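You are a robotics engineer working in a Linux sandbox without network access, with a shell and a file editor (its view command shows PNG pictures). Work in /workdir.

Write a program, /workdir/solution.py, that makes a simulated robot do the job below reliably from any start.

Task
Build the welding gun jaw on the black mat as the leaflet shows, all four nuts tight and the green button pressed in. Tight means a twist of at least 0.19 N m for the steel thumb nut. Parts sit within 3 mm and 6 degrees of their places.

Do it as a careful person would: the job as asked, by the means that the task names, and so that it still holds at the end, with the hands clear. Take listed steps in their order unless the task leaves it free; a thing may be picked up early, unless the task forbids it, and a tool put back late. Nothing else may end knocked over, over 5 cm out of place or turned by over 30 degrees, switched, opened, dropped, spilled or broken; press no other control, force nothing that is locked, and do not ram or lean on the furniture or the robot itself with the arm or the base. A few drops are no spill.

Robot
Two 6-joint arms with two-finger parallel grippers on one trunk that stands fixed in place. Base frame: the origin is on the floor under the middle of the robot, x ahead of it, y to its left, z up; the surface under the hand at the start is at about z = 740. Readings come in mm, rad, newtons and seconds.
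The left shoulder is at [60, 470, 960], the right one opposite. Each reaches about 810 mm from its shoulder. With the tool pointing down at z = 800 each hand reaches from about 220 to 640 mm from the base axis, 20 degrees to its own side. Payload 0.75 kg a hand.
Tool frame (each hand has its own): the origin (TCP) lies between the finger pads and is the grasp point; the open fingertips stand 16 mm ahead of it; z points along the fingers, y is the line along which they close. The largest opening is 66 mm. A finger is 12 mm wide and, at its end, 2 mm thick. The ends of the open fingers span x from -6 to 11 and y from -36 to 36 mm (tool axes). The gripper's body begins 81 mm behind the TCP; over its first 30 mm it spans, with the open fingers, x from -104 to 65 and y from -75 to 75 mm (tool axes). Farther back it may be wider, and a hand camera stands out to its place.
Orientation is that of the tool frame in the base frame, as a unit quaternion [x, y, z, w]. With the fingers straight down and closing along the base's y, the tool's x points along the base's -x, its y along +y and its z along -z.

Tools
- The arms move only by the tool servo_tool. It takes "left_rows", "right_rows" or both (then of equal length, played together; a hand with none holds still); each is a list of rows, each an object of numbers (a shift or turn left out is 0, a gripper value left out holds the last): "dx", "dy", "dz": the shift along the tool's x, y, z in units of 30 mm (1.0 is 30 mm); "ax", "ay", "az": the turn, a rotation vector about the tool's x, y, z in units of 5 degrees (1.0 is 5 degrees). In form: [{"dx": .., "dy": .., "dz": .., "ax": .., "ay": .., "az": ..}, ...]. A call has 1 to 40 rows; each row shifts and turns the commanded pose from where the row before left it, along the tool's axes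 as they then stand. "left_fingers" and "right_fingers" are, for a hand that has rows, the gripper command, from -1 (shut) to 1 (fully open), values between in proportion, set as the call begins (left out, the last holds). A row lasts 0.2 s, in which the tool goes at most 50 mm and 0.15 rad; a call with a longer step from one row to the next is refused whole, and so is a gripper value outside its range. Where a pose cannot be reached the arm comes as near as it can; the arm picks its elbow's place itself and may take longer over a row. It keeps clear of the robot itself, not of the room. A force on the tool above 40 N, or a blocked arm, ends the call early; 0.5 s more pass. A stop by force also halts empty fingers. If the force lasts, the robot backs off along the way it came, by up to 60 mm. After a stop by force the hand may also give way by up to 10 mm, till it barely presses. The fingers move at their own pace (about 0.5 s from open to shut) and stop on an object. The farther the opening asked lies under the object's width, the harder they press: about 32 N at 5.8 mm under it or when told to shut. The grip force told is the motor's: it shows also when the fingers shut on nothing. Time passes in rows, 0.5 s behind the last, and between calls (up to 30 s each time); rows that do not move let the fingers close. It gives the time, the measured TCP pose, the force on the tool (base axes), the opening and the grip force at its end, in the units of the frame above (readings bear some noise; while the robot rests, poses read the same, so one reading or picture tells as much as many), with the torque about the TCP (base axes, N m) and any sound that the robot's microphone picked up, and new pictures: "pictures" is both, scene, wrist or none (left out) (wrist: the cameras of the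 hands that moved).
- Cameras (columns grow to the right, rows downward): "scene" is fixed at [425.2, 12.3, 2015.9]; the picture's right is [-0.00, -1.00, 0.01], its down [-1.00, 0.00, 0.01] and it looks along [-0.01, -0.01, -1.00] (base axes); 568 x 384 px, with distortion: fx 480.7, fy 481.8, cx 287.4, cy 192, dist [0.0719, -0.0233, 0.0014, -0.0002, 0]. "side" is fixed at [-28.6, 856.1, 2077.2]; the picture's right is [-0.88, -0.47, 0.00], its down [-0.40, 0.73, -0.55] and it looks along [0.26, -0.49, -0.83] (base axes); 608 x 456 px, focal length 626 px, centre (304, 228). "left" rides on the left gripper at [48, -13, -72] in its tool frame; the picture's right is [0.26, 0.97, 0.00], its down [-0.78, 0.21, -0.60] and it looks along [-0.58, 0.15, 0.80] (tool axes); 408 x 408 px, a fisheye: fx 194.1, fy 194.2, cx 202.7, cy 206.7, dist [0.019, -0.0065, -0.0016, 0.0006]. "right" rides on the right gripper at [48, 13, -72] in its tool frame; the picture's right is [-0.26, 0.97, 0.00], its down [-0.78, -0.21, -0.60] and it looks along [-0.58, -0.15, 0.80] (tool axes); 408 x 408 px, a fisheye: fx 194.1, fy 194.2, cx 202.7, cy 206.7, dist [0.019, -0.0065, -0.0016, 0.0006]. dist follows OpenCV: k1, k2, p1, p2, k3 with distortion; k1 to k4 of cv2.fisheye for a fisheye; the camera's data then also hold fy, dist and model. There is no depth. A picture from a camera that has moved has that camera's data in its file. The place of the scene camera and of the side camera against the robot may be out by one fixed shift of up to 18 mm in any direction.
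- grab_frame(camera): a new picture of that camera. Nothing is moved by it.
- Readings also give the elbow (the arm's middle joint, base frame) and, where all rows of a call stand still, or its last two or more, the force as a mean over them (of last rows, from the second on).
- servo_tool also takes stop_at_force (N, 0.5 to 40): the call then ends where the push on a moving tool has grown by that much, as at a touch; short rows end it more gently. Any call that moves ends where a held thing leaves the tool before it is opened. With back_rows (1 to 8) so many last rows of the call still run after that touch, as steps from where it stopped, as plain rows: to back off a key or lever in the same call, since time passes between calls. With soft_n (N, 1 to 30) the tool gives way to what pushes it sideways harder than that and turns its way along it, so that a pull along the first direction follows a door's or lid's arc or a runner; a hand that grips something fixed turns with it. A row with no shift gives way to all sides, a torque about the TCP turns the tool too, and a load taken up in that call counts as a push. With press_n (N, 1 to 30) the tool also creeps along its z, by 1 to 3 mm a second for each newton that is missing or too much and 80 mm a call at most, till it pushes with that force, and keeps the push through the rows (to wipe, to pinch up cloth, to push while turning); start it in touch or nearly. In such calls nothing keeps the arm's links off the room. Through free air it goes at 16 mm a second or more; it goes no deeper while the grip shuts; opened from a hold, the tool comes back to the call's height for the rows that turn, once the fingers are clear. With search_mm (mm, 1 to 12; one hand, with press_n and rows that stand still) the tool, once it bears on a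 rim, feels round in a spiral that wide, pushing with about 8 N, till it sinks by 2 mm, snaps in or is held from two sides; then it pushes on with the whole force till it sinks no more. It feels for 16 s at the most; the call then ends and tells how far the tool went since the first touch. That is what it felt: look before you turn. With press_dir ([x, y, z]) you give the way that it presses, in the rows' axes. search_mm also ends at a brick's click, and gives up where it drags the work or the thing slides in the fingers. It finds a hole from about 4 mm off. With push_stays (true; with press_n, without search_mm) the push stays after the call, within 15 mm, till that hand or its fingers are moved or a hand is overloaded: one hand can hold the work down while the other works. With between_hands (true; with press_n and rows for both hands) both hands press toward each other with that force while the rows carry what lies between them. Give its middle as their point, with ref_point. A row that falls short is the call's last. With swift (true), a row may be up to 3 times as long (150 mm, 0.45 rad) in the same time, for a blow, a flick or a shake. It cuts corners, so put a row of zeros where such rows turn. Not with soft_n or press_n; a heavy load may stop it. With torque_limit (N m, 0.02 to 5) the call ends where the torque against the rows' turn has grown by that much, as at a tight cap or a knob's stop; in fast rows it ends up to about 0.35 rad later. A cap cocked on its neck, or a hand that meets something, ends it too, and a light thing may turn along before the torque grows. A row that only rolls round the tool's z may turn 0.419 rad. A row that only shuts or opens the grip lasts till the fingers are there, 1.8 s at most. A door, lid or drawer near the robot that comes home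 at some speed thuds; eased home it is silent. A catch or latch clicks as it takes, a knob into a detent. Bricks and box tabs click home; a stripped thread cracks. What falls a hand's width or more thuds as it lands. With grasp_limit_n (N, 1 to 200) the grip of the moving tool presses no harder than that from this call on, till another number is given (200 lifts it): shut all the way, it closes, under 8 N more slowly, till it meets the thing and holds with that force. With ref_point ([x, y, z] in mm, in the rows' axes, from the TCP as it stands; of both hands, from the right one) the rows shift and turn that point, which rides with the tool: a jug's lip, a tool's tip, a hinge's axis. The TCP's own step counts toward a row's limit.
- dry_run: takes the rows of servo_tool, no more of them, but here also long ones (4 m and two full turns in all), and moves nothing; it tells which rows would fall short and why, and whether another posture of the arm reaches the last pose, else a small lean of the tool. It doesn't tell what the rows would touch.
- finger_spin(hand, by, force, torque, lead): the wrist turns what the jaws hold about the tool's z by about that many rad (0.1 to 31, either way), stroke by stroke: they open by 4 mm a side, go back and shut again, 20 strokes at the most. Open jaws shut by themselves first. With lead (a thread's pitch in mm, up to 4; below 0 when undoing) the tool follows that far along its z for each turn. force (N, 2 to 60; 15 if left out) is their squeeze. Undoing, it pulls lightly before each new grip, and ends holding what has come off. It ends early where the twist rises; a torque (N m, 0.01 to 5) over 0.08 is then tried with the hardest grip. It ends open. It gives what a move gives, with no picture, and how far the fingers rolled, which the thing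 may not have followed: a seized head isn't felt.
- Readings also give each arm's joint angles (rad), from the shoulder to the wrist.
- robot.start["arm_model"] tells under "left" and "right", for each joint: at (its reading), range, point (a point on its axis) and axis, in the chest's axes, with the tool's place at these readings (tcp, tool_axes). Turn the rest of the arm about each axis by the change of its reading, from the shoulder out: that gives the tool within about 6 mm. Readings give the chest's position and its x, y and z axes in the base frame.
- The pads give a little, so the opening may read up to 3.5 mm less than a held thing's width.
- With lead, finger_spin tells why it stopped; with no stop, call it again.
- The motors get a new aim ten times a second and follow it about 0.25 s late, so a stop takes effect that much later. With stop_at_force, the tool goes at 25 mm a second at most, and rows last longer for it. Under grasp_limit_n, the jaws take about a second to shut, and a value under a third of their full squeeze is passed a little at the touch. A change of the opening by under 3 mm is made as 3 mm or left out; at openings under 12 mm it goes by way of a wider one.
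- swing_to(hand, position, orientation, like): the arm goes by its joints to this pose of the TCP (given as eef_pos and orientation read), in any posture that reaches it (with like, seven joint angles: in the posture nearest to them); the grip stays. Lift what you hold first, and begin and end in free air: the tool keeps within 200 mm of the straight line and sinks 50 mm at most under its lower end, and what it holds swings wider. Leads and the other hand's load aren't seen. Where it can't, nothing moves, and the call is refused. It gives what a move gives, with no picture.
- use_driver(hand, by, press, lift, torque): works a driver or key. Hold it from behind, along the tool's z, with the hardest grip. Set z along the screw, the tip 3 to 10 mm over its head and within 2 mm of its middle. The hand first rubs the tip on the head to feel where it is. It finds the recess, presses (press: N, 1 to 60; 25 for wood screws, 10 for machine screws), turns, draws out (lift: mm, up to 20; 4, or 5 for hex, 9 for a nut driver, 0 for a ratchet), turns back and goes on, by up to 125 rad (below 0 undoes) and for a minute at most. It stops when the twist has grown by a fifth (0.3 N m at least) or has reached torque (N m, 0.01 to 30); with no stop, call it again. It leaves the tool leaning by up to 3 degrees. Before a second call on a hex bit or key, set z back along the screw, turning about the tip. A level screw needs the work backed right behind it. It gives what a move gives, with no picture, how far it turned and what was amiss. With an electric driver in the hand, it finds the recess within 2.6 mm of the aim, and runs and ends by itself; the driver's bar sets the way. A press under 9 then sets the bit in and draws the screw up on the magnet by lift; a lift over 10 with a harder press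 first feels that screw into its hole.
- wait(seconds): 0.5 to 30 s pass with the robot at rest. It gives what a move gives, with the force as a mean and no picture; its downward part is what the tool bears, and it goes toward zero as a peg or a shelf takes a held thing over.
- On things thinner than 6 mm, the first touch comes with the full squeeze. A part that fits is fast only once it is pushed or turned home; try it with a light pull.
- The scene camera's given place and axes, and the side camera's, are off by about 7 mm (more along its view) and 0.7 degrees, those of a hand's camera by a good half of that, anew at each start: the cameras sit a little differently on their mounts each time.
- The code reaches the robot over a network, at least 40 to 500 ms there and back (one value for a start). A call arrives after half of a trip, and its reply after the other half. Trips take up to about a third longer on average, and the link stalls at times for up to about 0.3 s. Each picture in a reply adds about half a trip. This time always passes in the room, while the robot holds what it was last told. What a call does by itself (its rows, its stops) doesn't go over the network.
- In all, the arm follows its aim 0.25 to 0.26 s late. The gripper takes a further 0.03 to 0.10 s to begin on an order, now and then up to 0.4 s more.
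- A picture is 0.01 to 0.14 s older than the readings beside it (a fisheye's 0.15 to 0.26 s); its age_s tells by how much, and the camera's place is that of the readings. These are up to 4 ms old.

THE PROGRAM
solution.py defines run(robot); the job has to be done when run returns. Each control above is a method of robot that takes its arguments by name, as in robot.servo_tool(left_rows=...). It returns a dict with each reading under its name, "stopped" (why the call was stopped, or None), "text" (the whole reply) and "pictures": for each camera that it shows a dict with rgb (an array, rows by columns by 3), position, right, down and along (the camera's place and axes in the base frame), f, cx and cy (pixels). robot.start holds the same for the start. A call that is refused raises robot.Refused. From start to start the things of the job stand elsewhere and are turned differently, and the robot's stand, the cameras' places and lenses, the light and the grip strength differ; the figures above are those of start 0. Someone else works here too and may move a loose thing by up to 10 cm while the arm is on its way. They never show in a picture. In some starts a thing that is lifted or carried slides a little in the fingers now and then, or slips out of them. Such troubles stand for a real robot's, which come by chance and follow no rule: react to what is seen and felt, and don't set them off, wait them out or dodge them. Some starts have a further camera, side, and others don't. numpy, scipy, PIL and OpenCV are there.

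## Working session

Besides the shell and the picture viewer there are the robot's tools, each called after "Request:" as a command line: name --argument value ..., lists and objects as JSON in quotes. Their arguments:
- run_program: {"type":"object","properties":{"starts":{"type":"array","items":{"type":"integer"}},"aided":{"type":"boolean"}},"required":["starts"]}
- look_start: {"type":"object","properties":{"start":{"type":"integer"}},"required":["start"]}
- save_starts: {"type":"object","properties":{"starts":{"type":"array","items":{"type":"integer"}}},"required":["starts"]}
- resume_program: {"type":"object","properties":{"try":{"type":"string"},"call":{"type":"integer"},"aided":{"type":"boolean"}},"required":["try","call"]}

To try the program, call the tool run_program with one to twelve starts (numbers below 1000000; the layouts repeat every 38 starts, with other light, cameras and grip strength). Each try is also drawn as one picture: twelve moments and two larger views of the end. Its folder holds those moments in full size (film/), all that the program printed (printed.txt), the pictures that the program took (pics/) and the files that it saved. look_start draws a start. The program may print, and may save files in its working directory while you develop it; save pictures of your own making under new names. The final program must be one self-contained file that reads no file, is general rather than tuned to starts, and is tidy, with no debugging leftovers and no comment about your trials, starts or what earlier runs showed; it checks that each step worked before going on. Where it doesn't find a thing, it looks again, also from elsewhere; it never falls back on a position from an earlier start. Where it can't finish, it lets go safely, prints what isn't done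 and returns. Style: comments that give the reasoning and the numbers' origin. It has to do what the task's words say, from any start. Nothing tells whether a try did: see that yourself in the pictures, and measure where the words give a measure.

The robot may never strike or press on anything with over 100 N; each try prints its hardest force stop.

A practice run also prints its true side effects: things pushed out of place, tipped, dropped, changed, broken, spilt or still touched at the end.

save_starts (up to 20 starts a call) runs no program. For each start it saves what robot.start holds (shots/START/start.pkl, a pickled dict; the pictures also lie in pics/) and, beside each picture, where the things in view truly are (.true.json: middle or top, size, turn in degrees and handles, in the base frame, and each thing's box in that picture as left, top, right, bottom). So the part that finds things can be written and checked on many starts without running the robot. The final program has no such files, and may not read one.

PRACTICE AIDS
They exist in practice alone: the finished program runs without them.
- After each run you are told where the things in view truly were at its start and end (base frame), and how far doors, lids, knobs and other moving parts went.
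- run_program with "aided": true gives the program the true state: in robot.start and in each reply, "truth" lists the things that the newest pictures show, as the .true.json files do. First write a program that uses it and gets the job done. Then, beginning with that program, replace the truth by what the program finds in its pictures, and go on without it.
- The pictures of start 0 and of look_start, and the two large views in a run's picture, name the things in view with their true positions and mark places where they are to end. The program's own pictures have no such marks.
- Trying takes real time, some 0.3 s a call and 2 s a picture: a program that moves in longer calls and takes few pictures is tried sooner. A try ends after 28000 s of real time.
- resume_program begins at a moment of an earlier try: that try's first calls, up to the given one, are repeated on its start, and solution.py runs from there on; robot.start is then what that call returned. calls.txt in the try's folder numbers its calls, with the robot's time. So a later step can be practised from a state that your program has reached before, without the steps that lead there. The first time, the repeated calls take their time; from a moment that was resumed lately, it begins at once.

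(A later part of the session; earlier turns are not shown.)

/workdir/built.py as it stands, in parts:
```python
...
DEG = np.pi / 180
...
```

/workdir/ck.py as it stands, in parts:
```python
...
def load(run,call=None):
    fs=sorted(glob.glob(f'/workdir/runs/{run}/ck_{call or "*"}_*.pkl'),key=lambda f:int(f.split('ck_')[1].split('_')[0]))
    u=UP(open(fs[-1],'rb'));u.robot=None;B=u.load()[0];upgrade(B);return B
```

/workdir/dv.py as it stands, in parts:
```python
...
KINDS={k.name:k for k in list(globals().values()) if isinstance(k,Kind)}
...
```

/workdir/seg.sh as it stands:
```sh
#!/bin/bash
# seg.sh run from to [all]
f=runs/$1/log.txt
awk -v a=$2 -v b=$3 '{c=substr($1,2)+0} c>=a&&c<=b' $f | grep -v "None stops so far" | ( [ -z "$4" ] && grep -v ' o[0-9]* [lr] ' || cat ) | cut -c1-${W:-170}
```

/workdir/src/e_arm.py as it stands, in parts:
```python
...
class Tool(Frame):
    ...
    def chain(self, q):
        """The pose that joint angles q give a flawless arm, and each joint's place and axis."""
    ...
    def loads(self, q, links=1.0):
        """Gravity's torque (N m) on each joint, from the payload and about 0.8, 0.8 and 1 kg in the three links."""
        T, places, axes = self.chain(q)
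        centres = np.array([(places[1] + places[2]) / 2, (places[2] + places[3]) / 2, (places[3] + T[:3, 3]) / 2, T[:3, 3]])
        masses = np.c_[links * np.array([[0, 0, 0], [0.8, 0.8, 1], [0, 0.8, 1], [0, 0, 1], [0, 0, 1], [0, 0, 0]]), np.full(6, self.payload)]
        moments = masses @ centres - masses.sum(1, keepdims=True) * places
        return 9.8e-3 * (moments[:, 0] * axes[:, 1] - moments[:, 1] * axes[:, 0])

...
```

```bash
cd /workdir && ls runs/047_start28 | grep -v "^o[0-9]\|^ck_\|^cf_"; grep -n "^33[0-4]\|^35[3-7]\|^400" runs/047_start28/calls.txt | cut -c1-300; ./seg.sh 047_start28 328 335 all;  ./seg.sh 047_start28 398 404 all; cat ck.py
```

```text
calls.txt
film
film.png
log.txt
moves.pkl
pics
printed.txt
solution.py
survey.pkl
330:330 1016.2 s servo_tool
331:331 1018.1 s servo_tool
332:332 1019.1 s servo_tool
333:333 1020.0 s swing_to
334:334 1022.1 s servo_tool
353:353 1083.9 s servo_tool
354:354 1085.9 s servo_tool
355:355 1087.0 s servo_tool
356:356 1087.8 s swing_to
357:357 1090.7 s servo_tool
400:400 1236.4 s servo_tool
[328 1011s]   hold w19.6 mid [ 0.75  3.2  14.56]
[328 1011s]   lift strain 13.2 loads 13.2 at [ 289. -138.  773.]
[330 1016s]    track handle plate 0.70
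[330 1016s]    o220 l 0.55 s1.1 n3 F[  1.46  -3.45 -12.12] w19.6 z800 cpu0.2
[330 1016s]   plan left g4 cost 1.34  -> GOAL [369. 162. 781.] tilt 20 q6 66 open 37 rise 0.0  cpu0.0
[331 1018s]    REPLY servo_tool stopped in row 5 (left hand): the arm was blocked; the commanded pose is now the measured one stops so far: 1 | stopped in row 5 (left han
[331 1018s]   TROUBLE the left hand was stopped: stopped in row 5 (left hand): the arm was blocked; the commanded pose is now the measured one
[332 1019s]   lift strain 11.6 loads 11.6 at [260. -65. 804.]
[334 1022s]    REPLY servo_tool stopped in row 8 (left hand): the arm was blocked; the commanded pose is now the measured one stops so far: 2 | stopped in row 8 (left han
[334 1022s]   TROUBLE the left hand was stopped: stopped in row 8 (left hand): the arm was blocked; the commanded pose is now the measured one
[398 1232s]   hold w19.6 mid [ 4.57 -3.21 16.22]
[398 1232s]   lift strain 11.3 loads 11.3 at [260. -11. 785.]
[399 1234s]    o259 l 0.70 s1.0 n4 F[ -0.86   0.32 -10.66] w19.6 z817 cpu0.1
[399 1234s]   plan left g4 cost 1.11  -> GOAL [369. 162. 782.] tilt 8 q6 -139 open 37 rise 0.0  cpu0.0
[400 1236s]    REPLY servo_tool stopped in row 7 (left hand): the arm was blocked; the commanded pose is now the measured one stops so far: 7 | stopped in row 7 (left han
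[400 1236s]   TROUBLE the left hand was stopped: stopped in row 7 (left hand): the arm was blocked; the commanded pose is now the measured one
[401 1237s]   lift strain 11.3 loads 11.3 at [259.  -6. 839.]
[403 1242s]    track handle plate 0.68
[403 1242s]    o260 l 0.72 s0.4 n3 F[ 0.    0.53 -7.97] w19.6 z945 cpu0.2
[403 1242s]   plan left g4 cost 1.28  -> GOAL [508. 613. 740.] tilt 33 q6 -110 open 37 rise 0.0  cpu0.1
"""from ck import * ; B=load('013_start20',call) : offline access to a checkpoint with the present sources"""
import glob,os
os.environ.setdefault('OPENBLAS_NUM_THREADS','1')
exec(compile(''.join(open(f).read() for f in sorted(glob.glob('/workdir/src/*.py')))+open('/workdir/dv.py').read(),'all','exec'))
import sys as _s;Dev.log=_s.stdout
import vis
def load(run,call=None):
    fs=sorted(glob.glob(f'/workdir/runs/{run}/ck_{call or "*"}_*.pkl'),key=lambda f:int(f.split('ck_')[1].split('_')[0]))
    u=UP(open(fs[-1],'rb'));u.robot=None;B=u.load()[0];upgrade(B);return B
```

```bash
cd /workdir && cat > t67.py <<'E'
from ck import *
import sys
M=pickle.load(open(f'runs/{sys.argv[1]}/moves.pkl','rb'))
a,b=map(int,sys.argv[2:4])
B=load(sys.argv[1],int(sys.argv[4]))
for m in M:
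    if a<=m['call']<=b:
        arm=B.arms[m['side']=='right'];t=arm.tool;t.payload=KINDS[m['held']].mass if m['held'] else 0
        print(m['call'],m['side'],m['held'],len(m['path']),'end q',(m['q']/DEG).round(1),t.chain(m['q'])[0][:3,3].round(),'load',t.loads(m['q']).round(1),'F',m['f'])
E
python3 t67.py 047_start28 326 404 427
```

```text
326 left None 3 end q [-73.3  63.9  43.   15.2  55.5 -33.8] [ 287. -135.  767.] load [ 0.  10.6  4.2 -0.2  0.3 -0. ] F [-0.71  2.03  1.25]
327 left None 1 end q [-73.4  63.9  42.8  15.4  55.7 -33.5] [ 286. -136.  768.] load [ 0.  10.6  4.2 -0.2  0.3 -0. ] F [-0.7  0.7 -2.2]
329 left handle plate 4 end q [-73.9  47.4  75.1  19.2  40.2 -39.6] [261. -73. 773.] load [ 0.  11.7  5.  -0.3  0.5 -0. ] F [ 3.  -7.5 -6.5]
330 left handle plate 2 end q [-74.   45.2  74.4  18.1  44.2 -37.9] [260. -71. 795.] load [ 0.  11.6  5.1 -0.3  0.4 -0. ] F [  1.46  -3.45 -12.12]
339 left None 3 end q [-74.4  41.5  68.3  14.4  60.5 -33.2] [252. -59. 852.] load [ 0.   9.3  4.  -0.2  0.2 -0. ] F [-0.1   0.57 -2.59]
340 left None 9 end q [-50.1  30.8  82.1   2.6  68.4 -39.1] [372. 110. 871.] load [ 0.   8.2  3.8 -0.  -0.   0. ] F [ 3.45 -4.61 -1.14]
341 left None 13 end q [-43.9  30.7  82.4   3.   68.5  36.9] [409. 148. 870.] load [ 0.   8.2  3.8 -0.  -0.   0. ] F [ 3.68 -4.   -0.5 ]
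342 left None 26 end q [ -80.2   38.6   67.5    2.5   75.7 -132.9] [156. -37. 874.] load [ 0.   9.   3.9 -0.  -0.   0. ] F [-0.92  6.18 -0.13]
343 left None 25 end q [-61.2  28.6  84.5   2.9  68.2  25.4] [294.  65. 878.] load [ 0.   8.   3.8 -0.  -0.   0. ] F [ 2.75 -5.94 -0.77]
344 left None 9 end q [-70.   41.5  62.1   2.7  77.7  -0.8] [250. -25. 875.] load [ 0.   9.2  4.  -0.  -0.   0. ] F [-2.43  7.35 -0.89]
345 left None 8 end q [-62.3  47.3  51.9   2.5  71.6  36.2] [341. -47. 874.] load [ 0.   9.8  4.2 -0.   0.2 -0. ] F [-3.31  6.47  0.04]
346 left None 27 end q [ -78.    58.6   30.7    3.    81.7 -142.6] [ 199. -133.  872.] load [ 0.  10.5  4.3 -0.1  0.2 -0. ] F [-2.07 10.65 -0.79]
347 left None 4 end q [ -72.4   59.4   30.4    2.6   91.6 -143.3] [245. -84. 863.] load [ 0.  10.3  4.1 -0.  -0.   0. ] F [-2.28  6.92 -0.03]
348 left None 28 end q [-67.   42.6  62.3   2.5  76.8  37.2] [276. -15. 864.] load [ 0.   9.3  3.9 -0.  -0.   0. ] F [ 3.14 -7.96 -0.34]
349 left None 12 end q [-72.7  60.1  38.    9.1  87.  -29.2] [259. -64. 819.] load [ 0.  10.2  4.  -0.2 -0.1  0. ] F [-2.88 10.17  0.03]
350 left None 3 end q [-72.4  62.3  41.9   8.8  80.6 -29.6] [260. -62. 777.] load [ 0.  10.2  3.9 -0.1 -0.1  0. ] F [ 0.18 -2.43  1.16]
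352 left handle plate 3 end q [-70.7  51.9  62.    9.   70.7 -29.4] [264. -22. 780.] load [ 0.  11.7  4.7 -0.2 -0.1  0. ] F [ 2.9 -9.9 -6.5]
353 left handle plate 2 end q [-70.7  50.2  60.4   8.8  74.8 -29.1] [264. -22. 804.] load [ 0.  11.6  4.8 -0.2 -0.2 -0. ] F [  1.25  -4.81 -11.85]
362 left None 3 end q [-70.7  48.3  45.7   8.5  97.9 -26.3] [260. -13. 901.] load [ 0.   9.6  3.9 -0.1 -0.2  0. ] F [-0.28  0.49 -2.64]
363 left None 13 end q [-49.8  30.8  82.1   2.4  68.8 -38.7] [373. 112. 871.] load [ 0.   8.2  3.8 -0.  -0.   0. ] F [ 4.23 -4.81 -0.61]
364 left None 13 end q [-43.9  30.5  82.7   2.8  68.   36.9] [409. 147. 871.] load [ 0.   8.2  3.8 -0.  -0.   0. ] F [ 3.94 -4.32 -0.63]
365 left None 26 end q [ -78.9   29.7   82.4    2.5   69.  -133.2] [159.   6. 879.] load [ 0.   8.1  3.8 -0.  -0.   0. ] F [-0.1   0.87 -2.38]
366 left None 25 end q [-58.4  21.8  96.2   2.9  63.4  25.7] [291. 111. 876.] load [ 0.   7.2  3.6 -0.  -0.   0. ] F [ 2.94 -4.69 -0.58]
367 left None 8 end q [-68.   33.   77.4   2.6  71.3  -0.9] [251.  20. 875.] load [ 0.   8.4  3.8 -0.  -0.   0. ] F [-1.98  5.08 -0.3 ]
368 left None 9 end q [-59.7  46.   53.7   2.6  81.7  36. ] [344.   1. 875.] load [ 0.   9.6  4.  -0.  -0.   0. ] F [-4.18  7.18 -0.64]
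369 left None 27 end q [ -76.3   57.8   31.4    2.5   92.4 -142.6] [206. -91. 874.] load [ 0.  10.2  4.1 -0.  -0.   0. ] F [-2.48 10.56 -0.72]
370 left None 7 end q [ -70.6   51.3   46.     2.7   84.6 -143.7] [256. -57. 864.] load [ 0.   9.9  4.1 -0.  -0.   0. ] F [ 3.27 -9.99 -0.34]
371 left None 28 end q [-64.6  34.4  77.1   2.8  70.4  37.2] [279.  30. 865.] load [ 0.   8.5  3.8 -0.  -0.   0. ] F [ 2.84 -6.32 -0.6 ]
372 left None 12 end q [-71.4  47.9  61.1  11.4  76.2 -28.3] [265. -19. 824.] load [ 0.   9.5  3.8 -0.2 -0.1  0. ] F [-2.16  6.92  0.33]
373 left None 3 end q [-71.3  51.9  62.8  11.5  70.6 -29.4] [265. -18. 777.] load [ 0.   9.5  3.7 -0.2 -0.1  0. ] F [ 0.46 -1.85  1.41]
374 left None 1 end q [-71.3  51.7  63.1  11.5  70.9 -29.2] [265. -17. 778.] load [ 0.   9.5  3.6 -0.2 -0.1  0. ] F [ 2.2 -5.8 -2.9]
376 left handle plate 2 end q [-71.3  49.3  61.8  11.4  74.8 -28.6] [265. -17. 807.] load [ 0.  11.6  4.8 -0.3 -0.2 -0. ] F [  0.94  -3.84 -11.49]
385 left None 3 end q [-71.3  47.9  44.3  11.3  99.8 -24.7] [264. -11. 914.] load [ 0.   9.6  3.9 -0.2 -0.2  0. ] F [-0.01  0.96 -2.91]
386 left None 13 end q [-49.7  30.7  82.4   2.5  68.1 -38.6] [374. 112. 870.] load [ 0.   8.2  3.8 -0.  -0.   0. ] F [ 3.94 -5.07 -0.74]
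387 left None 13 end q [-43.8  30.6  82.4   2.8  68.7  37.2] [409. 148. 871.] load [ 0.   8.2  3.8 -0.  -0.   0. ] F [ 0.93 -1.2  -0.3 ]
388 left None 26 end q [ -78.3   29.9   83.     2.6   69.4 -133.5] [163.  12. 874.] load [ 0.   8.1  3.8 -0.  -0.   0. ] F [ 0.6 -1.8 -2. ]
389 left None 25 end q [-57.9  21.7  96.2   2.8  63.2  25.9] [294. 112. 877.] load [ 0.   7.2  3.6 -0.  -0.   0. ] F [ 3.07 -4.77 -0.69]
390 left None 8 end q [-67.5  32.9  77.2   2.6  71.   -0.5] [256.  20. 877.] load [ 0.   8.4  3.8 -0.  -0.   0. ] F [-2.32  5.86 -0.55]
391 left None 9 end q [-59.2  46.2  53.3   2.6  81.9  36.1] [349.   3. 876.] load [ 0.   9.6  4.  -0.  -0.   0. ] F [-4.78  7.55 -0.49]
392 left None 27 end q [ -75.7   58.3   30.4    2.4   92.8 -142.5] [212. -91. 874.] load [ 0.  10.3  4.1 -0.  -0.   0. ] F [-2.65 10.37 -1.  ]
393 left None 8 end q [ -70.4   48.5   50.8    2.5   82.2 -143.9] [254. -50. 866.] load [ 0.   9.7  4.  -0.  -0.   0. ] F [ 2.98 -8.79 -0.47]
394 left None 28 end q [-64.5  32.7  79.6   2.9  69.1  37.5] [277.  36. 867.] load [ 0.   8.4  3.8 -0.  -0.   0. ] F [ 2.51 -6.2  -0.73]
395 left None 19 end q [-71.7  45.3  66.   11.4  74.1 154.3] [259.  -9. 824.] load [ 0.   9.3  3.7 -0.2 -0.1  0. ] F [-2.09  6.87  0.37]
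396 left None 3 end q [-71.5  48.5  68.9  11.8  67.8 153.4] [259.  -6. 781.] load [ 0.   9.3  3.6 -0.2 -0.1  0. ] F [ 0.06 -1.74  1.47]
397 left None 1 end q [-71.4  48.5  68.5  11.7  68.2 153.4] [260.  -6. 783.] load [ 0.   9.3  3.6 -0.2 -0.1  0. ] F [-1.7  3.6 -0.1]
399 left handle plate 2 end q [-71.4  45.8  67.   11.5  72.5 154.1] [261.  -7. 815.] load [ 0.  11.3  4.7 -0.3 -0.2 -0. ] F [ -0.86   0.32 -10.66]
403 left handle plate 6 end q [-71.4  40.5  51.9  11.2  95.5 157.9] [260.  -3. 943.] load [ 0.  11.2  5.  -0.3 -0.2 -0. ] F [ 0.    0.53 -7.97]
```

```bash
cd /workdir && for r in runs/047_* runs/042_*; do echo -n "$(basename $r): "; grep -h "lift strain\|arm was blocked; the commanded pose is now the measured one$" $r/log.txt | awk '/strain/ && $5>10.6 {printf "%s/%s ", $5,$7} /blocked/ {printf "BLK "}'; echo; done; sed -n '/^def grips_of/,$p' src/h_planner.py
```

```text
047_start1: 12.1/12.1 
047_start10: 11.6/11.6 12.5/12.4 11.5/11.4 11.0/11.0 
047_start13: 11.6/11.6 11.3/11.3 
047_start19: 11.4/11.3 13.1/13.1 11.8/11.8 
047_start21: 12.2/12.2 11.4/11.3 11.0/11.0 11.5/11.5 
047_start25: 10.7/10.6 11.3/11.4 
047_start28: 11.4/11.3 13.2/13.2 BLK BLK 11.6/11.6 BLK BLK 12.5/12.5 BLK BLK 11.6/11.6 BLK BLK 11.6/11.6 BLK BLK 11.6/11.6 BLK BLK 11.3/11.3 BLK BLK 11.3/11.3 
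047_start3: 11.2/11.3 11.4/11.5 11.2/11.3 12.0/12.1 
047_start32: 10.8/10.8 11.4/11.4 11.4/11.3 
047_start37: 11.2/11.1 11.2/11.2 
047_start4: 11.6/11.5 11.5/11.5 12.4/12.4 
047_start9: 12.0/12.0 11.4/11.4 
042_start0: 
042_start12: BLK BLK BLK BLK BLK BLK BLK BLK BLK BLK 
042_start14: BLK BLK BLK BLK BLK BLK BLK BLK BLK BLK BLK BLK BLK BLK BLK BLK BLK BLK BLK BLK BLK BLK BLK BLK BLK 
042_start16: 
042_start2: 
042_start20: 
042_start23: 
042_start29: 
042_start30: 
042_start31: 
042_start5: 
042_start7: BLK BLK BLK BLK BLK BLK BLK BLK BLK BLK BLK BLK BLK BLK BLK BLK BLK BLK BLK BLK BLK BLK BLK BLK BLK 
def grips_of(kind, pinches=None):
    """Every way to hold a kind of thing: the tool's pose in the thing's frame, the width, and a cost."""
    pinches = pinches or kind.grips
    if kind.profile:
        z0, z1, width = max(kind.profile, key=lambda step: step[2])
        heights = [(z1 - 8, 0), ((z0 + z1) / 2, 0.06), (z1 - 3.5, 0.3)] if z1 - z0 > 15 else [((z0 + z1) / 2, 0)]
        # Beside a wall or at the end of the reach, the pads may only get at the very end of a part.
        pinches = [pinch(Z * z, width, cost) for z, cost in heights + [(z0 - 1, 1), (z1 + 1, 1)] * (z1 - z0 > 10)]

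    def sound(T, width):
        """Whether 3 mm of a turned part's flank lie between the pads, or the fingers are clear of another part's other pieces."""
        if kind.profile:
            x, _, z = apply(inverse(T), np.outer(np.arange(z0 + 0.25, z1, 0.5), Z)).T
            return np.sum((z < TIP_Z - 0.5) & (abs(x - PAD_X) < 5 + 0.2 * (TIP_Z - z))) >= 5
        return not kind.shape.sunk(apply(T, np.vstack([FINGERS[s].cloud[::2] + s * Y * (width / 2 + 2) for s in (1, -1)])), -1.2).any()

    found = []
    for place, width, cost in pinches:
        for lean in np.arange(-180, 180, 7.5) if kind.profile else np.arange(-52.5, 53, 7.5):
            for turn in (0,) if kind.profile else (0, np.pi):
                for depth in (9, 6.5, 4, 2, 0.7)[::1 + (cost >= 1)]:  # how far the fingertips reach past the point
                    T = place @ pose(R=rot(Y * lean * DEG) @ DOWN @ rot(Z * turn)) @ pose((-PAD_X, 0, depth - TIP_Z))
                    if sound(T, width):
                        found.append((T, width, cost + 0.25 * (1 - depth / 9) ** 2 + 0.2 * (depth < 1)))
    return dict(zip(("T", "width", "cost"), map(np.array, zip(*found))))


def along_pads(T):
    """The way up from a grip along the pads' faces; it is plumb unless the closing axis slopes."""
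    return unit(Z - T[2, 1] * T[:3, 1])


def look_alikes(kind, T):
    """The poses in which a thing takes up the same room as at T, including any flipped over."""
    if not kind.profile:
        return np.array([T, T @ flat_pose(0, 0, 0, np.pi)] if kind.two_faced else [T])
    axis = T[:3, 2]
    if abs(axis[2]) < 0.95:  # a lying part is taken with the fingers level, or nearly
        side = unit(np.cross(Z, axis))
        T, turns = pose(T[:3, 3], np.c_[np.cross(side, axis), side, axis]), np.add.outer((0, 180), (0, 12, -12, 24, -24)).ravel()
    else:
        turns = range(0, 360, 15)
    flips = [np.eye(4), pose(Z * kind.height, rot(Y * np.pi))][:1 + kind.two_faced]
    return np.array([T @ flip @ flat_pose(0, 0, 0, turn * DEG) for flip in flips for turn in turns])


class Stop:
    """One pose of a part on its way, with the cost of each grip there.

    lift: how far the part has to move straight up or down here. drop: how far above it may be let go.
    fussy: the part is to be fitted here, which wants a firm grip and an upright tool.
    """

    def __init__(self, kind, T, lift=30, drop=0, fussy=False, cost=0.0):
        self.T, self.poses, self.lift, self.drop, self.fussy, self.cost = T, look_alikes(kind, T), lift, drop, fussy, cost
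        self.mass = kind.mass

    def rate(self, arms, grips, grace=0):
        """Costs by arm, grip and look-alike, from the joints' ranges alone; grace (mm and degrees) eases the limits."""
        self.arms, self.grips, self.grace, self.checked = arms, grips, grace, {}
        self.tools = self.poses @ grips["T"][:, None]
        lifted = self.tools + np.outer(np.r_[Z * self.lift, 0], (0, 0, 0, 1))
        lean = np.arccos(np.clip(-self.tools[..., 2, 2], -1, 1))
        costs = []
        for arm in arms:
            slack = np.minimum(arm.tool.slack(self.tools), arm.tool.slack(lifted))
            cost = self.cost + (1.5 if self.fussy else 0.25) * (lean / (45 * DEG)) ** 2 + 0.3 * np.exp(-np.maximum(slack, 0) / (7 * DEG))
            cost += 0.02 * abs(arm.tool.solve(self.tools)[..., 5])
            cost += (0.8 if self.fussy else 0.4) * np.maximum(arm.tool.strain(self.tools, self.mass) - HEAVY, 0)
            for T in arm.tried:  # what has failed once is better done from another side, by 25 degrees or more
                cosine = ((self.tools[..., :3, :3] * T[:3, :3]).sum((-2, -1)) - 1) / 2
                cost += 0.6 * (norm(self.tools[..., :3, 3] - T[:3, 3]) < 40) * np.exp(10 * (cosine - 1))
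            cost[self.fussy & (grips["cost"] >= 1)] = np.inf
            costs.append(np.where((slack > (1.5 - grace) * DEG) & (lean < (56 + 2 * grace) * DEG), cost, np.inf))
        self.costs = np.array(costs)
        self.best = self.costs.min(-1)

    def check(self, a, g, judge):
        """Finds the best look-alike for which arm a with grip g truly has room."""
        if (a, g) in self.checked:
            return False
        best = (np.inf, None)
        for k in np.argsort(self.costs[a, g]):
            if self.costs[a, g, k] >= best[0]:
                break
            extra, choice = judge(self.arms[a], self.tools[g, k], self.grips["width"][g], self.drop + self.grace)
            if self.costs[a, g, k] + extra < best[0]:
                best = (self.costs[a, g, k] + extra, dict(choice, tool=self.tools[g, k], part=self.poses[k], twin=inverse(self.T) @ self.poses[k]))
        self.best[a, g], self.checked[a, g] = best
        return True


class Planner:
    """Plans for one part in the scene as it now is."""
    GRIPS = {}

    def __init__(self, scene, arms, thing, stuck=()):
        """stuck: what has to count as fixed, besides the large things and the work."""
        self.scene, self.arms, self.thing, self.kind = scene, arms, thing, thing.kind
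        others = [other for other in scene.things if other is not thing and other not in stuck]
        self.loose = [other for other in others if other.kind in SMALL and not other.built]
        self.ground, self.fixed = Ground([*others, *stuck]), Ground([*(other for other in others if other not in self.loose), *stuck])

    @classmethod
    def grips(cls, kind):
        if kind not in cls.GRIPS:
            cls.GRIPS[kind] = grips_of(kind)
        return cls.GRIPS[kind]

    def judge(self, arm, T, width, drop):
        """The cost of the gripper's surroundings at T, with the opening, the rise and the small parts to clear away first."""
        best = (np.inf, {})
        for cost, opening in ((0, min(width + 16, OPEN)), (0.15, width + 7)):
            if self.fixed.wants(arm, T, (width, opening))[1].max() <= drop:
                points, wanted = self.ground.wants(arm, T, (width, opening))
                hits = points[wanted > drop, :2]
                blockers = {min(self.loose, key=lambda other: norm(other.middle[:2] - hit) - other.shape.radius) for hit in hits[::1 + len(hits) // 8]}
                rise = float(np.clip(wanted.max(), 0, drop))
                cost += 1.5 * len(blockers) + 0.025 * rise
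                if cost < best[0]:
                    best = (cost, dict(opening=opening, rise=rise, blockers=blockers))
                if best[0] < 0.15:
                    break
        return best

    def riders(self, T):
        """The loose small parts that are on, in or under the way of this part at pose T."""
        heights = np.zeros(Ground.SIZE, np.float32)
        draw_heights(heights, Ground.CORNER, self.kind.shape, T)
        cloud = apply(T, self.kind.shape.cloud)
        found = []
        for other in self.loose:
            covered = heights[tuple(Ground.cells(other.cloud).T)] > 0
            beneath = cloud[norm(cloud[:, :2] - other.middle[:2]) < other.shape.radius + 3, 2].min(initial=np.inf)
            if covered.mean() > 0.1 and other.cloud[:, 2].max() > beneath - 2:
                found.append(other)
        return found

    def can_lift(self, grace):
        return self.plan([Stop(self.kind, self.thing.T)], grace=grace) is not None

    def spots(self, near):
        """Stops on the bench not far from near: for each way to lie, the best for each arm and for a change of arms.

        A small part goes on bare wood, where it shows well. If room is short, a large one may lie partly on the mat or jut over the edge.
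        """
        kind, small = self.kind, self.kind in SMALL
        bench = cv2.fillConvexPoly(np.zeros(Ground.SIZE, np.uint8), np.rint(self.scene.bench[:, 1::-1] - Ground.CORNER[::-1]).astype(np.int32), 1)
        heights = np.maximum(self.ground.heights, Ground(self.scene.ghosts * small).heights)
        inland, wood, level = (cv2.distanceTransform(np.uint8(area), cv2.DIST_L2, 5) for area in (bench, heights < TABLE + 0.5, heights < TABLE + 3))
        wood = np.minimum(wood, inland)
        room = wood if small else level
        cells = np.argwhere((np.minimum(room, inland - 20 * (not small)) > 26)[::10, ::10]) * 10
        places = cells + Ground.CORNER
        reach = np.array([norm(places - arm.tool.shoulder[:2]) for arm in self.arms])
        awkward = np.maximum(reach - 540, 0) + 2 * np.maximum(340 - reach, 0) + np.maximum(290 - places[:, 0], 0)
        roomy = np.minimum(wood[tuple(cells.T)], 75) - 0.08 * norm(places - near[:2])
        # The cylinder is laid on its foot, or on the side that it lies on or the next.
        rests = [R for k, R in enumerate(kind.rests) if k == 0 or R[2] @ self.thing.T[2, :3] > 0.9 or self.thing.T[2, 2] < -0.9] if kind is CYLINDER else kind.rests[:3]
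        stops = []
        for R in rests:
            upright = kind.profile and abs(R[2, 2]) > 0.99
            for yaw in (0,) if upright else np.arange(0, 180 if kind.two_faced else 360, 22.5) * DEG:
                T = kind.resting(rot(Z * yaw) @ R, 0, 0, TABLE)
                T = shifted(T, -apply(T, kind.centre) * (1, 1, 0))
                outline = apply(T, kind.shape.cloud[::1 + len(kind.shape.cloud) // 150])[:, :2]
                under = tuple(np.moveaxis(Ground.cells((places[:, None] + outline).reshape(-1, 2)).reshape(len(places), -1, 2), -1, 0))
                clear = room[under].min(1)
                worth = np.where(clear > 12, roomy + np.minimum(clear, 30) - 40 * (wood[under] == 0).mean(1), -np.inf)
                for best in {np.argmax(worth - cost) for cost in (*awkward, awkward.max(0))}:
                    if clear[best] > 12:
                        lies = self.ground.under(places[best] + outline, 0).max() - TABLE
                        stops.append(Stop(kind, shifted(T, np.r_[places[best], lies]), cost=0.002 * (105 - worth[best])))
        return stops

    def plan(self, goals, between=(), grips=None, arms=None, grace=0):
        """The first leg (arm, grip, start, end, cost of all legs) of the cheapest way to one of goals, or None.

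        arms, if given, have the grips already. Only the stops on the way that looks cheapest are checked for room, until one holds.
        """
        held, arms, grips = arms is not None, arms or self.arms, grips or self.grips(self.kind)
        stops = [Stop(self.kind, self.thing.T, drop=0.8)] + list(goals) + list(between)  # the part's height is known no better
        for stop in stops:
            stop.rate(arms, grips, grace)
        if held:
            stops[0].best[:], stops[0].checked = 0, dict.fromkeys(np.ndindex(stops[0].best.shape), {})
        while True:
            table = np.array([stop.best.ravel() for stop in stops])
            spent, ways = np.r_[0, np.full(len(stops) - 1, np.inf)], [[] for _ in stops]
            for _ in range(4):
                sources = (spent[:, None] + table).argmin(0)
                totals = (spent[:, None] + table).min(0) + np.tile(grips["cost"], len(arms)) + 1 + table
                better = [(k, totals[k].argmin()) for k in range(1, len(stops)) if totals[k].min() < spent[k] - 1e-9]
                for k, total, way in [(k, totals[k, c], ways[sources[c]] + [(sources[c], k, *divmod(c, len(grips["cost"])))]) for k, c in better]:
                    spent[k], ways[k] = total, way
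            goal = 1 + spent[1:1 + len(goals)].argmin() if goals else 0
            if not ways[goal]:
                return None
            if not any(stops[k].check(a, g, self.judge) for *ends, a, g in ways[goal] for k in ends):
                _, end, a, g = ways[goal][0]
                return {"arm": arms[a], "width": grips["width"][g], "seen at": stops[0].T, "start": stops[0].checked[a, g],
                        "stop": stops[end], "end": stops[end].checked[a, g], "cost": spent[goal]}
```

```bash
cd /workdir && ./seg.sh 047_start10 186 203; echo; ./seg.sh 047_start10 312 345; echo; ./seg.sh 047_start32 220 233
```

```text
[186 649s]      gate 38.0 h 38.8 miss [ 1.89 -0.9  -0.21  3.06 -0.06]
[187 652s]      gate 38.0 h 38.2 miss [-1.52  0.98  0.17  0.56 -0.05]
[187 652s]      wobble
[188 657s]      gate 38.0 h 36.1 miss [-1.36  1.26 -0.05  1.06 -0.21]
[189 660s]      gate 38.0 h 39.2 miss [ 1.95 -0.84 -0.28  0.53 -0.04]
[190 662s]      gate 38.0 h 38.1 miss [-1.53  1.13 -0.04  0.54 -0.42]
[190 662s]      wobble
[191 668s]      gate 38.0 h 39.3 miss [-3.12  2.14  0.12  1.59  0.09]
[192 670s]      gate 38.0 h 40.3 miss [ 0.36  0.55 -0.24  0.75 -0.13]
[193 673s]      gate 38.0 h 38.4 miss [-2.67  3.61  0.56  0.81  0.05]
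[193 673s]      wobble
[194 678s]      gate 38.0 h 38.5 miss [-3.14  1.77  0.52  1.41 -0.23]
[195 682s]      gate 38.0 h 42.5 miss [-0.49  1.55  0.14  1.13 -0.2 ]
[196 684s]      gate 38.0 h 38.6 miss [-2.9   2.35  0.38  1.   -0.17]
[196 684s]      wobble
[197 689s]      gate 38.0 h 39.5 miss [-3.72  0.87 -0.04  0.92  0.19]
[198 692s]      gate 38.0 h 38.7 miss [ 2.12  0.06 -0.15 -0.11 -0.06]
[199 695s]      gate 38.0 h 38.5 miss [-3.48  4.88  0.29  0.67 -0.03]
[199 695s]      wobble
[200 700s]      gate 38.0 h 39.9 miss [-1.54  1.51  0.35  6.93 -0.57]
[200 700s]   TROUBLE the hooked arm does not go on
[202 703s]   lift strain 12.5 loads 12.4 at [430. -55. 799.]

[313 1201s]      gate 57.0 h 41.1 miss [ 43.06 -31.57  -3.71  -9.15  -1.18]
[313 1201s]      wobble
[314 1203s]      gate 57.0 h 54.7 miss [ 36.59 -28.04  -2.79  -8.73  -0.23]
[315 1207s]      gate 57.0 h 60.2 miss [ 45.56 -38.18  -2.5   -8.9    0.25]
[320 1250s]      gate 57.0 h 46.4 miss [ 18.28 -18.45  -1.24  -0.79   0.11]
[320 1250s]      wobble
[321 1254s]      gate 57.0 h 63.5 miss [  6.82 -11.93  -0.44   0.33  -0.2 ]
[322 1258s]      gate 57.0 h 48.0 miss [ 20.52 -19.28  -1.28  -0.63   0.11]
[326 1282s]      gate 57.0 h 45.5 miss [ 18.01 -12.65   0.11   0.14  -0.29]
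[326 1282s]      wobble
[327 1286s]      gate 57.0 h 74.9 miss [ 7.75 -4.96  0.57 11.65 -0.23]
[327 1286s]   TROUBLE the air cylinder does not go on
[329 1289s]   lift strain 11.5 loads 11.4 at [474.  -8. 826.]
[331 1293s]   plan right g4 cost 1.06  -> GOAL [270. -38. 740.] tilt 9 q6 -5 open 43 rise 0.0  cpu0.1
[338 1320s]   WORK at [388.   70.5] -97.0 cpu0.3
[340 1328s]   SQUARE True lever [118.4   99.87  19.41] yaw 1.1 cyl 67.5
[340 1328s]     TRUE hooked copper arm [157.   70.6  20.1] yaw -96.0 tilt 7 foot/top [-3.3 45.7]
[340 1328s]     TRUE small air cylinder [ 62.7 -89.   10.9] yaw 68.0 tilt 0 foot/top [-2.3 25.7]
[342 1335s]   plan left g0 cost 1.57 tilt 15 q6 41 open 41 rise 0.0  -> GOAL [488.  63. 751.] tilt 15 q6 -122 open 41 rise 0.0  cpu0.0

[220 662s]      gate 38.0 h 42.7 miss [-1.51  0.91  0.09  0.7  -0.06]
[221 664s]      gate 38.0 h 36.0 miss [-2.    0.44  0.07  0.28  0.11]
[221 664s]      wobble
[222 669s]      gate 38.0 h 36.5 miss [-1.81  0.63  0.24  0.31  0.14]
[223 672s]      gate 38.0 h 38.1 miss [ 1.41  0.01 -0.3  -0.37  0.15]
[224 674s]      gate 38.0 h 36.2 miss [-1.81  0.99  0.28  0.35  0.09]
[224 674s]      wobble
[225 679s]      gate 38.0 h 36.3 miss [-0.98  0.88 -0.08  0.47 -0.09]
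[226 682s]      gate 38.0 h 40.6 miss [ 0.4   0.71 -0.29 -0.09  0.09]
[227 684s]      gate 38.0 h 36.0 miss [-2.04  0.98  0.16  0.18 -0.05]
[227 684s]      wobble
[228 689s]      gate 38.0 h 36.4 miss [-1.76  1.2   0.21  0.11 -0.09]
[229 691s]      gate 38.0 h 44.2 miss [-1.45  0.75  0.13  0.28  0.13]
[230 694s]      gate 38.0 h 37.9 miss [-1.9   1.3   0.07  0.4  -0.38]
[230 694s]      wobble
[231 699s]      gate 38.0 h 36.3 miss [-1.78  1.02  0.04 -0.18 -0.12]
[231 699s]   TROUBLE the brown strip does not go on
```

```bash
cd /workdir && ./seg.sh 047_start10 170 186; echo; ./seg.sh 047_start10 200 232 | grep -v "track\|TRUE"; echo; ./seg.sh 047_start10 280 312 all| grep -v TRUE | cut -c1-130
```

```text
[171 596s]   hold w31.8 mid [-9.51 22.   10.69]
[171 596s]   lift strain 11.6 loads 11.6 at [294.  14. 759.]
[172 598s]   plan right g4 cost 1.45  -> GOAL [426. -34. 757.] tilt 0 q6 139 open 49 rise 0.0  cpu0.0
[175 612s]      gate 38.0 h 73.7 miss [-0.62  1.36  0.25  0.38 -0.26]
[176 614s]      gate 38.0 h 66.0 miss [-0.39  0.02  0.01  0.15 -0.09]
[177 616s]      gate 38.0 h 41.8 miss [-1.16  0.21 -0.44  0.1   0.14]
[178 619s]      gate 38.0 h 39.8 miss [-2.63  0.92  0.21  3.05 -0.12]
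[178 619s]      wobble
[179 624s]      gate 38.0 h 40.7 miss [-2.48  3.22  0.38  5.55  0.09]
[180 626s]      gate 38.0 h 41.2 miss [0.33 0.8  0.1  5.54 0.07]
[181 630s]      gate 38.0 h 39.3 miss [-2.03  3.35  0.35  0.85 -0.4 ]
[181 630s]      wobble
[182 635s]      gate 38.0 h 36.9 miss [-0.66  0.59  0.17  3.28 -0.46]
[183 638s]      gate 38.0 h 38.8 miss [ 1.17  1.09  0.16  3.32 -0.15]
[184 641s]      gate 38.0 h 38.5 miss [-1.39  1.   -0.1   0.31  0.44]
[184 641s]      wobble
[185 646s]      gate 38.0 h 36.6 miss [-0.96  0.28 -0.04  3.12 -0.2 ]
[186 649s]      gate 38.0 h 38.8 miss [ 1.89 -0.9  -0.21  3.06 -0.06]

[200 700s]      gate 38.0 h 39.9 miss [-1.54  1.51  0.35  6.93 -0.57]
[200 700s]   TROUBLE the hooked arm does not go on
[202 703s]   lift strain 12.5 loads 12.4 at [430. -55. 799.]
[205 708s]   plan right g4 cost 1.15  -> GOAL [ 316. -196.  742.] tilt 21 q6 -121 open 49 rise 0.0  cpu0.1
[218 763s]   WORK at [387.8  70.3] -96.9 cpu1.8
[220 777s]   plan right g0 cost 1.14 tilt 8 q6 108 open 48 rise 0.0  -> GOAL [423. -55. 757.] tilt 7 q6 -40 open 48 rise 0.5  cpu0.0
[224 785s]   hold w31.8 mid [ 16.56 -22.01   7.46]
[224 785s]   lift strain 8.2 loads 8.1 at [ 303. -184.  760.]
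[225 788s]   plan right g4 cost 1.07  -> GOAL [423. -55. 757.] tilt 7 q6 -40 open 49 rise 0.0  cpu0.0
[228 801s]      gate 38.0 h 76.2 miss [-0.23 -0.19  0.08  0.2   0.25]
[229 802s]      gate 38.0 h 67.2 miss [-0.28 -0.81 -0.11 -0.16 -0.06]
[230 805s]      gate 38.0 h 40.3 miss [-0.64 -0.55 -0.11 -0.03  0.04]
[231 807s]      gate 38.0 h 32.8 miss [-1.03 -0.05  0.1   0.12 -0.03]
[232 810s]      gate 38.0 h 16.9 miss [-0.51 -0.21 -0.07  0.15  0.26]

[280 973s]    o185 r 0.95 s0.8 n4 F[ 9.44  8.89 -2.43] w25.6 z814 cpu0.1
[280 973s]      gate 57.0 h 57.2 miss [-0.14  0.8  -0.76  8.13 -0.83]
[281 976s]    o186 r 0.92 s1.5 n4 F[-7.91 -6.95 -0.15] w25.6 z814 cpu0.0
[281 976s]      gate 57.0 h 56.8 miss [ 1.35  0.59 -1.46  8.18 -0.26]
[282 981s]    o187 r 0.86 s1.0 n3 F[1.12 0.95 1.21] w25.6 z819 cpu0.1
[282 981s]      gate 57.0 h 58.4 miss [ 7.65 -5.59 -0.57  4.8  -1.13]
[282 981s]      wobble
[283 986s]    track air cylinder 0.70
[283 986s]    o188 r 0.91 s0.9 n3 F[-1.84 -1.87  0.49] w25.6 z828 cpu0.2
[283 986s]      gate 57.0 h 83.7 miss [ 0.41 -1.27 -0.27 20.28  0.69]
[284 988s]    o189 r 0.95 s1.3 n3 F[ 9.12  9.95 -2.68] w25.6 z814 cpu0.0
[284 988s]      gate 57.0 h 71.9 miss [10.93 -7.65 -0.45 21.87  0.25]
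[285 994s]    o190 r 0.90 s1.8 n4 F[ 1.2   1.32 -0.66] w25.6 z829 cpu0.0
[285 994s]      gate 57.0 h 64.2 miss [ 64.05 -40.77   0.96   1.36  -0.23]
[290 1036s]    o191 r 0.90 s0.8 n4 F[ 7.81 10.14  1.99] w25.6 z825 cpu0.0
[290 1036s]      gate 57.0 h 58.8 miss [ 66.31 -38.27  -0.34   0.49  -0.13]
[290 1036s]      wobble
[291 1038s]    o192 r 0.93 s1.5 n4 F[-4.3 -3.9  8. ] w25.6 z824 cpu0.0
[291 1038s]      gate 57.0 h 58.9 miss [ 59.93 -34.62  -0.39   0.71   0.07]
[292 1042s]    o193 r 0.88 s1.8 n4 F[ 5.43  6.36 10.06] w25.6 z824 cpu0.0
[292 1042s]      gate 57.0 h 57.9 miss [ 71.26 -47.12  -1.29  -0.23   0.39]
[300 1111s]    o194 r 0.92 s0.9 n4 F[ 7.92 10.4   1.48] w25.6 z824 cpu0.0
[300 1111s]      gate 57.0 h 59.0 miss [ 64.51 -43.98  -0.86   0.81   0.37]
[300 1111s]      wobble
[301 1116s]    o195 r 0.92 s0.6 n4 F[-2.76 -2.82  0.36] w25.6 z824 cpu0.1
[301 1116s]      gate 57.0 h 54.6 miss [ 57.95 -35.84  -0.29  -5.4   -0.37]
[302 1120s]    o196 r 0.89 s1.5 n4 F[1.67 1.9  0.09] w25.6 z827 cpu0.0
[302 1120s]      gate 57.0 h 54.8 miss [ 69.89 -45.99  -1.22  -8.27   0.61]
[305 1142s]    o197 r 0.90 s1.6 n4 F[-7.75 -8.72 -1.46] w25.6 z813 cpu0.0
[305 1142s]      gate 57.0 h 49.2 miss [ 46.06 -29.79  -1.32  -0.74  -0.24]
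[305 1142s]      wobble
[306 1147s]    o198 r 0.92 s1.4 n4 F[-1.53 -0.96  0.34] w25.6 z826 cpu0.0
[306 1147s]      gate 57.0 h 63.4 miss [ 35.91 -26.39  -0.66   0.77   0.3 ]
[307 1152s]    o199 r 0.92 s1.2 n4 F[-2.15 -2.31 -0.27] w25.6 z826 cpu0.0
[307 1152s]      gate 57.0 h 62.6 miss [ 44.22 -32.21  -1.11  -0.36  -0.18]
```

```bash
cd /workdir && ./seg.sh 047_start10 268 280 all| grep -v TRUE | cut -c1-150; python3 t67.py 047_start10 170 182 1117 2>&1 | tail -14;  python3 t67.py 047_start10 274 292 1117 2>&1 | tail -14; grep "slide\|SLIDE\|workplace" runs/047_start10/log.txt | head
```

```text
[268 933s]    o175 r 0.87 s0.9 n5 F[ 5.24  4.48 -1.2 ] w65.9 z862 cpu0.0
[268 933s]   SQUARE True lever [120.08 100.14  19.77] yaw -0.5 cyl -83.1
[269 938s]    o176 r 1.00 s0.5 n2 F[ 4.13  0.65 -1.34] w65.9 z852 cpu0.0
[270 942s]    o177 r 0.99 s0.8 n2 F[ 2.09  0.53 -2.11] w65.9 z854 cpu0.0
[270 942s]   plan right g0 cost 1.74 tilt 15 q6 62 open 41 rise 0.0  -> GOAL [488.  63. 750.] tilt 15 q6 139 open 32 rise 0.0  cpu0.0
[271 946s]    o178 r 0.94 s1.3 n1 F[-4.02  0.06  1.52] w41.0 z804 cpu0.0
[272 949s]    o179 r 0.84 s1.6 n2 F[-0.73 -0.4   1.62] w41.0 z763 cpu0.0
[274 952s]   hold w25.6 mid [ 1.78 -0.03  9.34]
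[274 952s]   lift strain 6.1 loads 6.2 at [ 378. -404.  762.]
[275 954s]    o180 r 0.91 s0.8 n1 F[-0.58  0.48 -5.33] w25.6 z797 cpu0.0
[275 954s]   plan right g4 cost 1.59  -> GOAL [488.  63. 750.] tilt 15 q6 140 open 34 rise 0.7  cpu0.0
[276 962s]    o181 r 0.93 s1.9 n4 F[-9.02 -8.46 -2.1 ] w25.6 z862 cpu0.0
[277 964s]    o182 r 0.96 s1.7 n4 F[1.92 2.4  0.22] w25.6 z838 cpu0.0
[277 964s]      gate 57.0 h 72.0 miss [ 1.29 -1.96  0.26 -0.65  0.7 ]
[278 966s]    o183 r 0.96 s1.2 n4 F[ 0.04  0.12 -0.06] w25.6 z824 cpu0.0
[278 966s]      gate 57.0 h 58.6 miss [ 0.76  0.84 -0.   -0.19 -0.04]
[279 968s]    o184 r 0.94 s1.9 n4 F[1.05 0.74 2.63] w25.6 z819 cpu0.1
[279 968s]      gate 57.0 h 56.1 miss [-0.88  0.82  0.16  2.47 -0.28]
[279 968s]      wobble
[280 973s]    o185 r 0.95 s0.8 n4 F[ 9.44  8.89 -2.43] w25.6 z814 cpu0.1
[280 973s]      gate 57.0 h 57.2 miss [-0.14  0.8  -0.76  8.13 -0.83]
Traceback (most recent call last):
  File "/workdir/t67.py", line 5, in <module>
    B=load(sys.argv[1],int(sys.argv[4]))
  File "/workdir/ck.py", line 9, in load
    u=UP(open(fs[-1],'rb'));u.robot=None;B=u.load()[0];upgrade(B);return B
              ~~^^^^
IndexError: list index out of range
Traceback (most recent call last):
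  File "/workdir/t67.py", line 5, in <module>
    B=load(sys.argv[1],int(sys.argv[4]))
  File "/workdir/ck.py", line 9, in load
    u=UP(open(fs[-1],'rb'));u.robot=None;B=u.load()[0];upgrade(B);return B
              ~~^^^^
IndexError: list index out of range
[107 377s]   workplace [-29.72  15.55   0.01   0.     0.     0.  ] cpu2.6
[107 377s] SLIDE [-29.72  15.55   0.01   0.    -0.     0.  ]
[120 413s]   slide True [-0.48 -0.29 -0.15 -0.   -0.03 -0.41]
[1026 3323s] SLIDE [23.77 -2.92  0.04  0.07 -0.1   7.16]
[1044 3368s]   slide False [ 1.63  2.18 -0.11  0.08 -0.02 -1.37]
[1044 3368s] SLIDE [ 1.63  2.18 -0.11  0.08 -0.02 -1.37]
[1062 3410s]   slide False [ 1.87  0.53  0.02 -0.01 -0.02 -1.17]
[1062 3410s] SLIDE [ 1.87  0.53  0.02 -0.01 -0.02 -1.17]
[1083 3457s]   slide False [ 2.62 -1.18 -0.22  0.06 -0.01 -0.07]
[1083 3457s] SLIDE [ 2.62 -1.18 -0.22  0.06 -0.01 -0.07]
```

```bash
cd /workdir && ./seg.sh 047_start10 175 182 all| grep " o[0-9]" | cut -c1-150; ls runs/047_start10/ck_* | sed 's/.*ck_//' | tr '\n' ' '; python3 t67.py 047_start10 174 184 1083 2>&1 | tail -14
```

```text
[175 612s]    o105 r 0.84 s1.0 n4 F[ 1.63  1.78 -1.42] w31.8 z836 cpu0.0
[176 614s]    o106 r 0.81 s2.8 n4 F[ 1.    0.89 -1.78] w31.8 z828 cpu0.0
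[177 616s]    o107 r 0.80 s1.4 n4 F[ 0.84  0.79 -1.64] w31.8 z804 cpu0.0
[178 619s]    o108 r 0.79 s1.7 n4 F[1.11 0.52 5.94] w31.8 z800 cpu0.0
[179 624s]    o109 r 0.78 s2.2 n4 F[ 6.59  7.12 -3.97] w31.8 z799 cpu0.0
[180 626s]    o110 r 0.66 s1.7 n4 F[ 0.03  0.41 -1.83] w31.8 z800 cpu0.0
[181 630s]    o111 r 0.79 s1.3 n5 F[-8.08 -9.14  3.05] w31.8 z801 cpu0.0
[182 635s]    o112 r 0.82 s1.7 n6 F[ 7.04  8.67 -5.71] w31.8 z797 cpu0.0
1006_3268.3.pkl 1019_3307.8.pkl 1026_3322.9.pkl 1044_3367.8.pkl 1062_3409.6.pkl 107_376.8.pkl 1083_3457.1.pkl 1102_3497.6.pkl 120_413.4.pkl 137_464.4.pkl 235_815.3.pkl 250_860.9.pkl 266_923.2.pkl 28_97.0.pkl 358_1389.5.pkl 372_1432.2.pkl 392_1505.5.pkl 393_1506.9.pkl 411_1568.3.pkl 412_1569.7.pkl 427_1615.3.pkl 42_169.9.pkl 440_1654.2.pkl 466_1740.5.pkl 541_1993.8.pkl 553_2034.6.pkl 57_218.2.pkl 679_2366.5.pkl 692_2411.0.pkl 743_2637.7.pkl 75_273.4.pkl 764_2711.6.pkl 89_317.1.pkl 174 right hooked arm 26 end q [ 46.8  46.3  57.8   4.1  75.9 135.9] [426. -60. 852.] load [ 0.  11.7  5.1 -0.1 -0.   0. ] F [ 1.21  1.54 -1.48]
175 right hooked arm 1 end q [ 46.9  47.2  59.2   4.1  73.9 135.9] [424. -61. 836.] load [ 0.  11.7  5.1 -0.1 -0.   0. ] F [ 1.63  1.78 -1.42]
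176 right hooked arm 1 end q [ 47.   47.9  59.3   4.1  73.4 135.8] [423. -61. 829.] load [ 0.  11.7  5.  -0.1 -0.   0. ] F [ 1.    0.89 -1.78]
177 right hooked arm 2 end q [ 47.   50.2  59.9   4.1  70.7 135.5] [424. -60. 804.] load [ 0.  11.8  4.9 -0.1 -0.  -0. ] F [ 0.84  0.79 -1.64]
178 right hooked arm 5 end q [ 47.1  50.2  60.6   3.8  69.1 136. ] [425. -59. 800.] load [ 0.  11.8  5.  -0.1  0.   0. ] F [1.11 0.52 5.94]
179 right hooked arm 15 end q [ 47.   50.4  60.3   3.4  69.1 136.2] [428. -60. 800.] load [ 0.  11.8  5.  -0.1  0.   0. ] F [ 6.59  7.12 -3.97]
180 right hooked arm 2 end q [ 47.   49.9  61.2   3.5  69.2 136.2] [425. -62. 800.] load [ 0.  11.8  4.9 -0.1 -0.  -0. ] F [ 0.03  0.41 -1.83]
181 right hooked arm 4 end q [ 48.3  54.2  52.8   0.1  77.  138.5] [426. -58. 800.] load [ 0.  12.   4.9 -0.  -0.1 -0. ] F [-8.08 -9.14  3.05]
182 right hooked arm 15 end q [ 48.4  54.2  53.5   0.   76.7 138.3] [424. -60. 797.] load [ 0.  12.   4.9  0.  -0.1  0. ] F [ 7.04  8.67 -5.71]
183 right hooked arm 2 end q [ 48.3  54.1  53.3  -0.1  77.3 137.8] [425. -61. 799.] load [ 0.  12.   4.9  0.  -0.1 -0. ] F [-2.3  -2.25 -1.83]
184 right hooked arm 3 end q [ 49.2  57.4  46.8  -1.8  83.1 138.2] [424. -57. 800.] load [ 0.  12.2  4.9  0.1 -0.2  0. ] F [-10.38 -11.95   2.61]
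```

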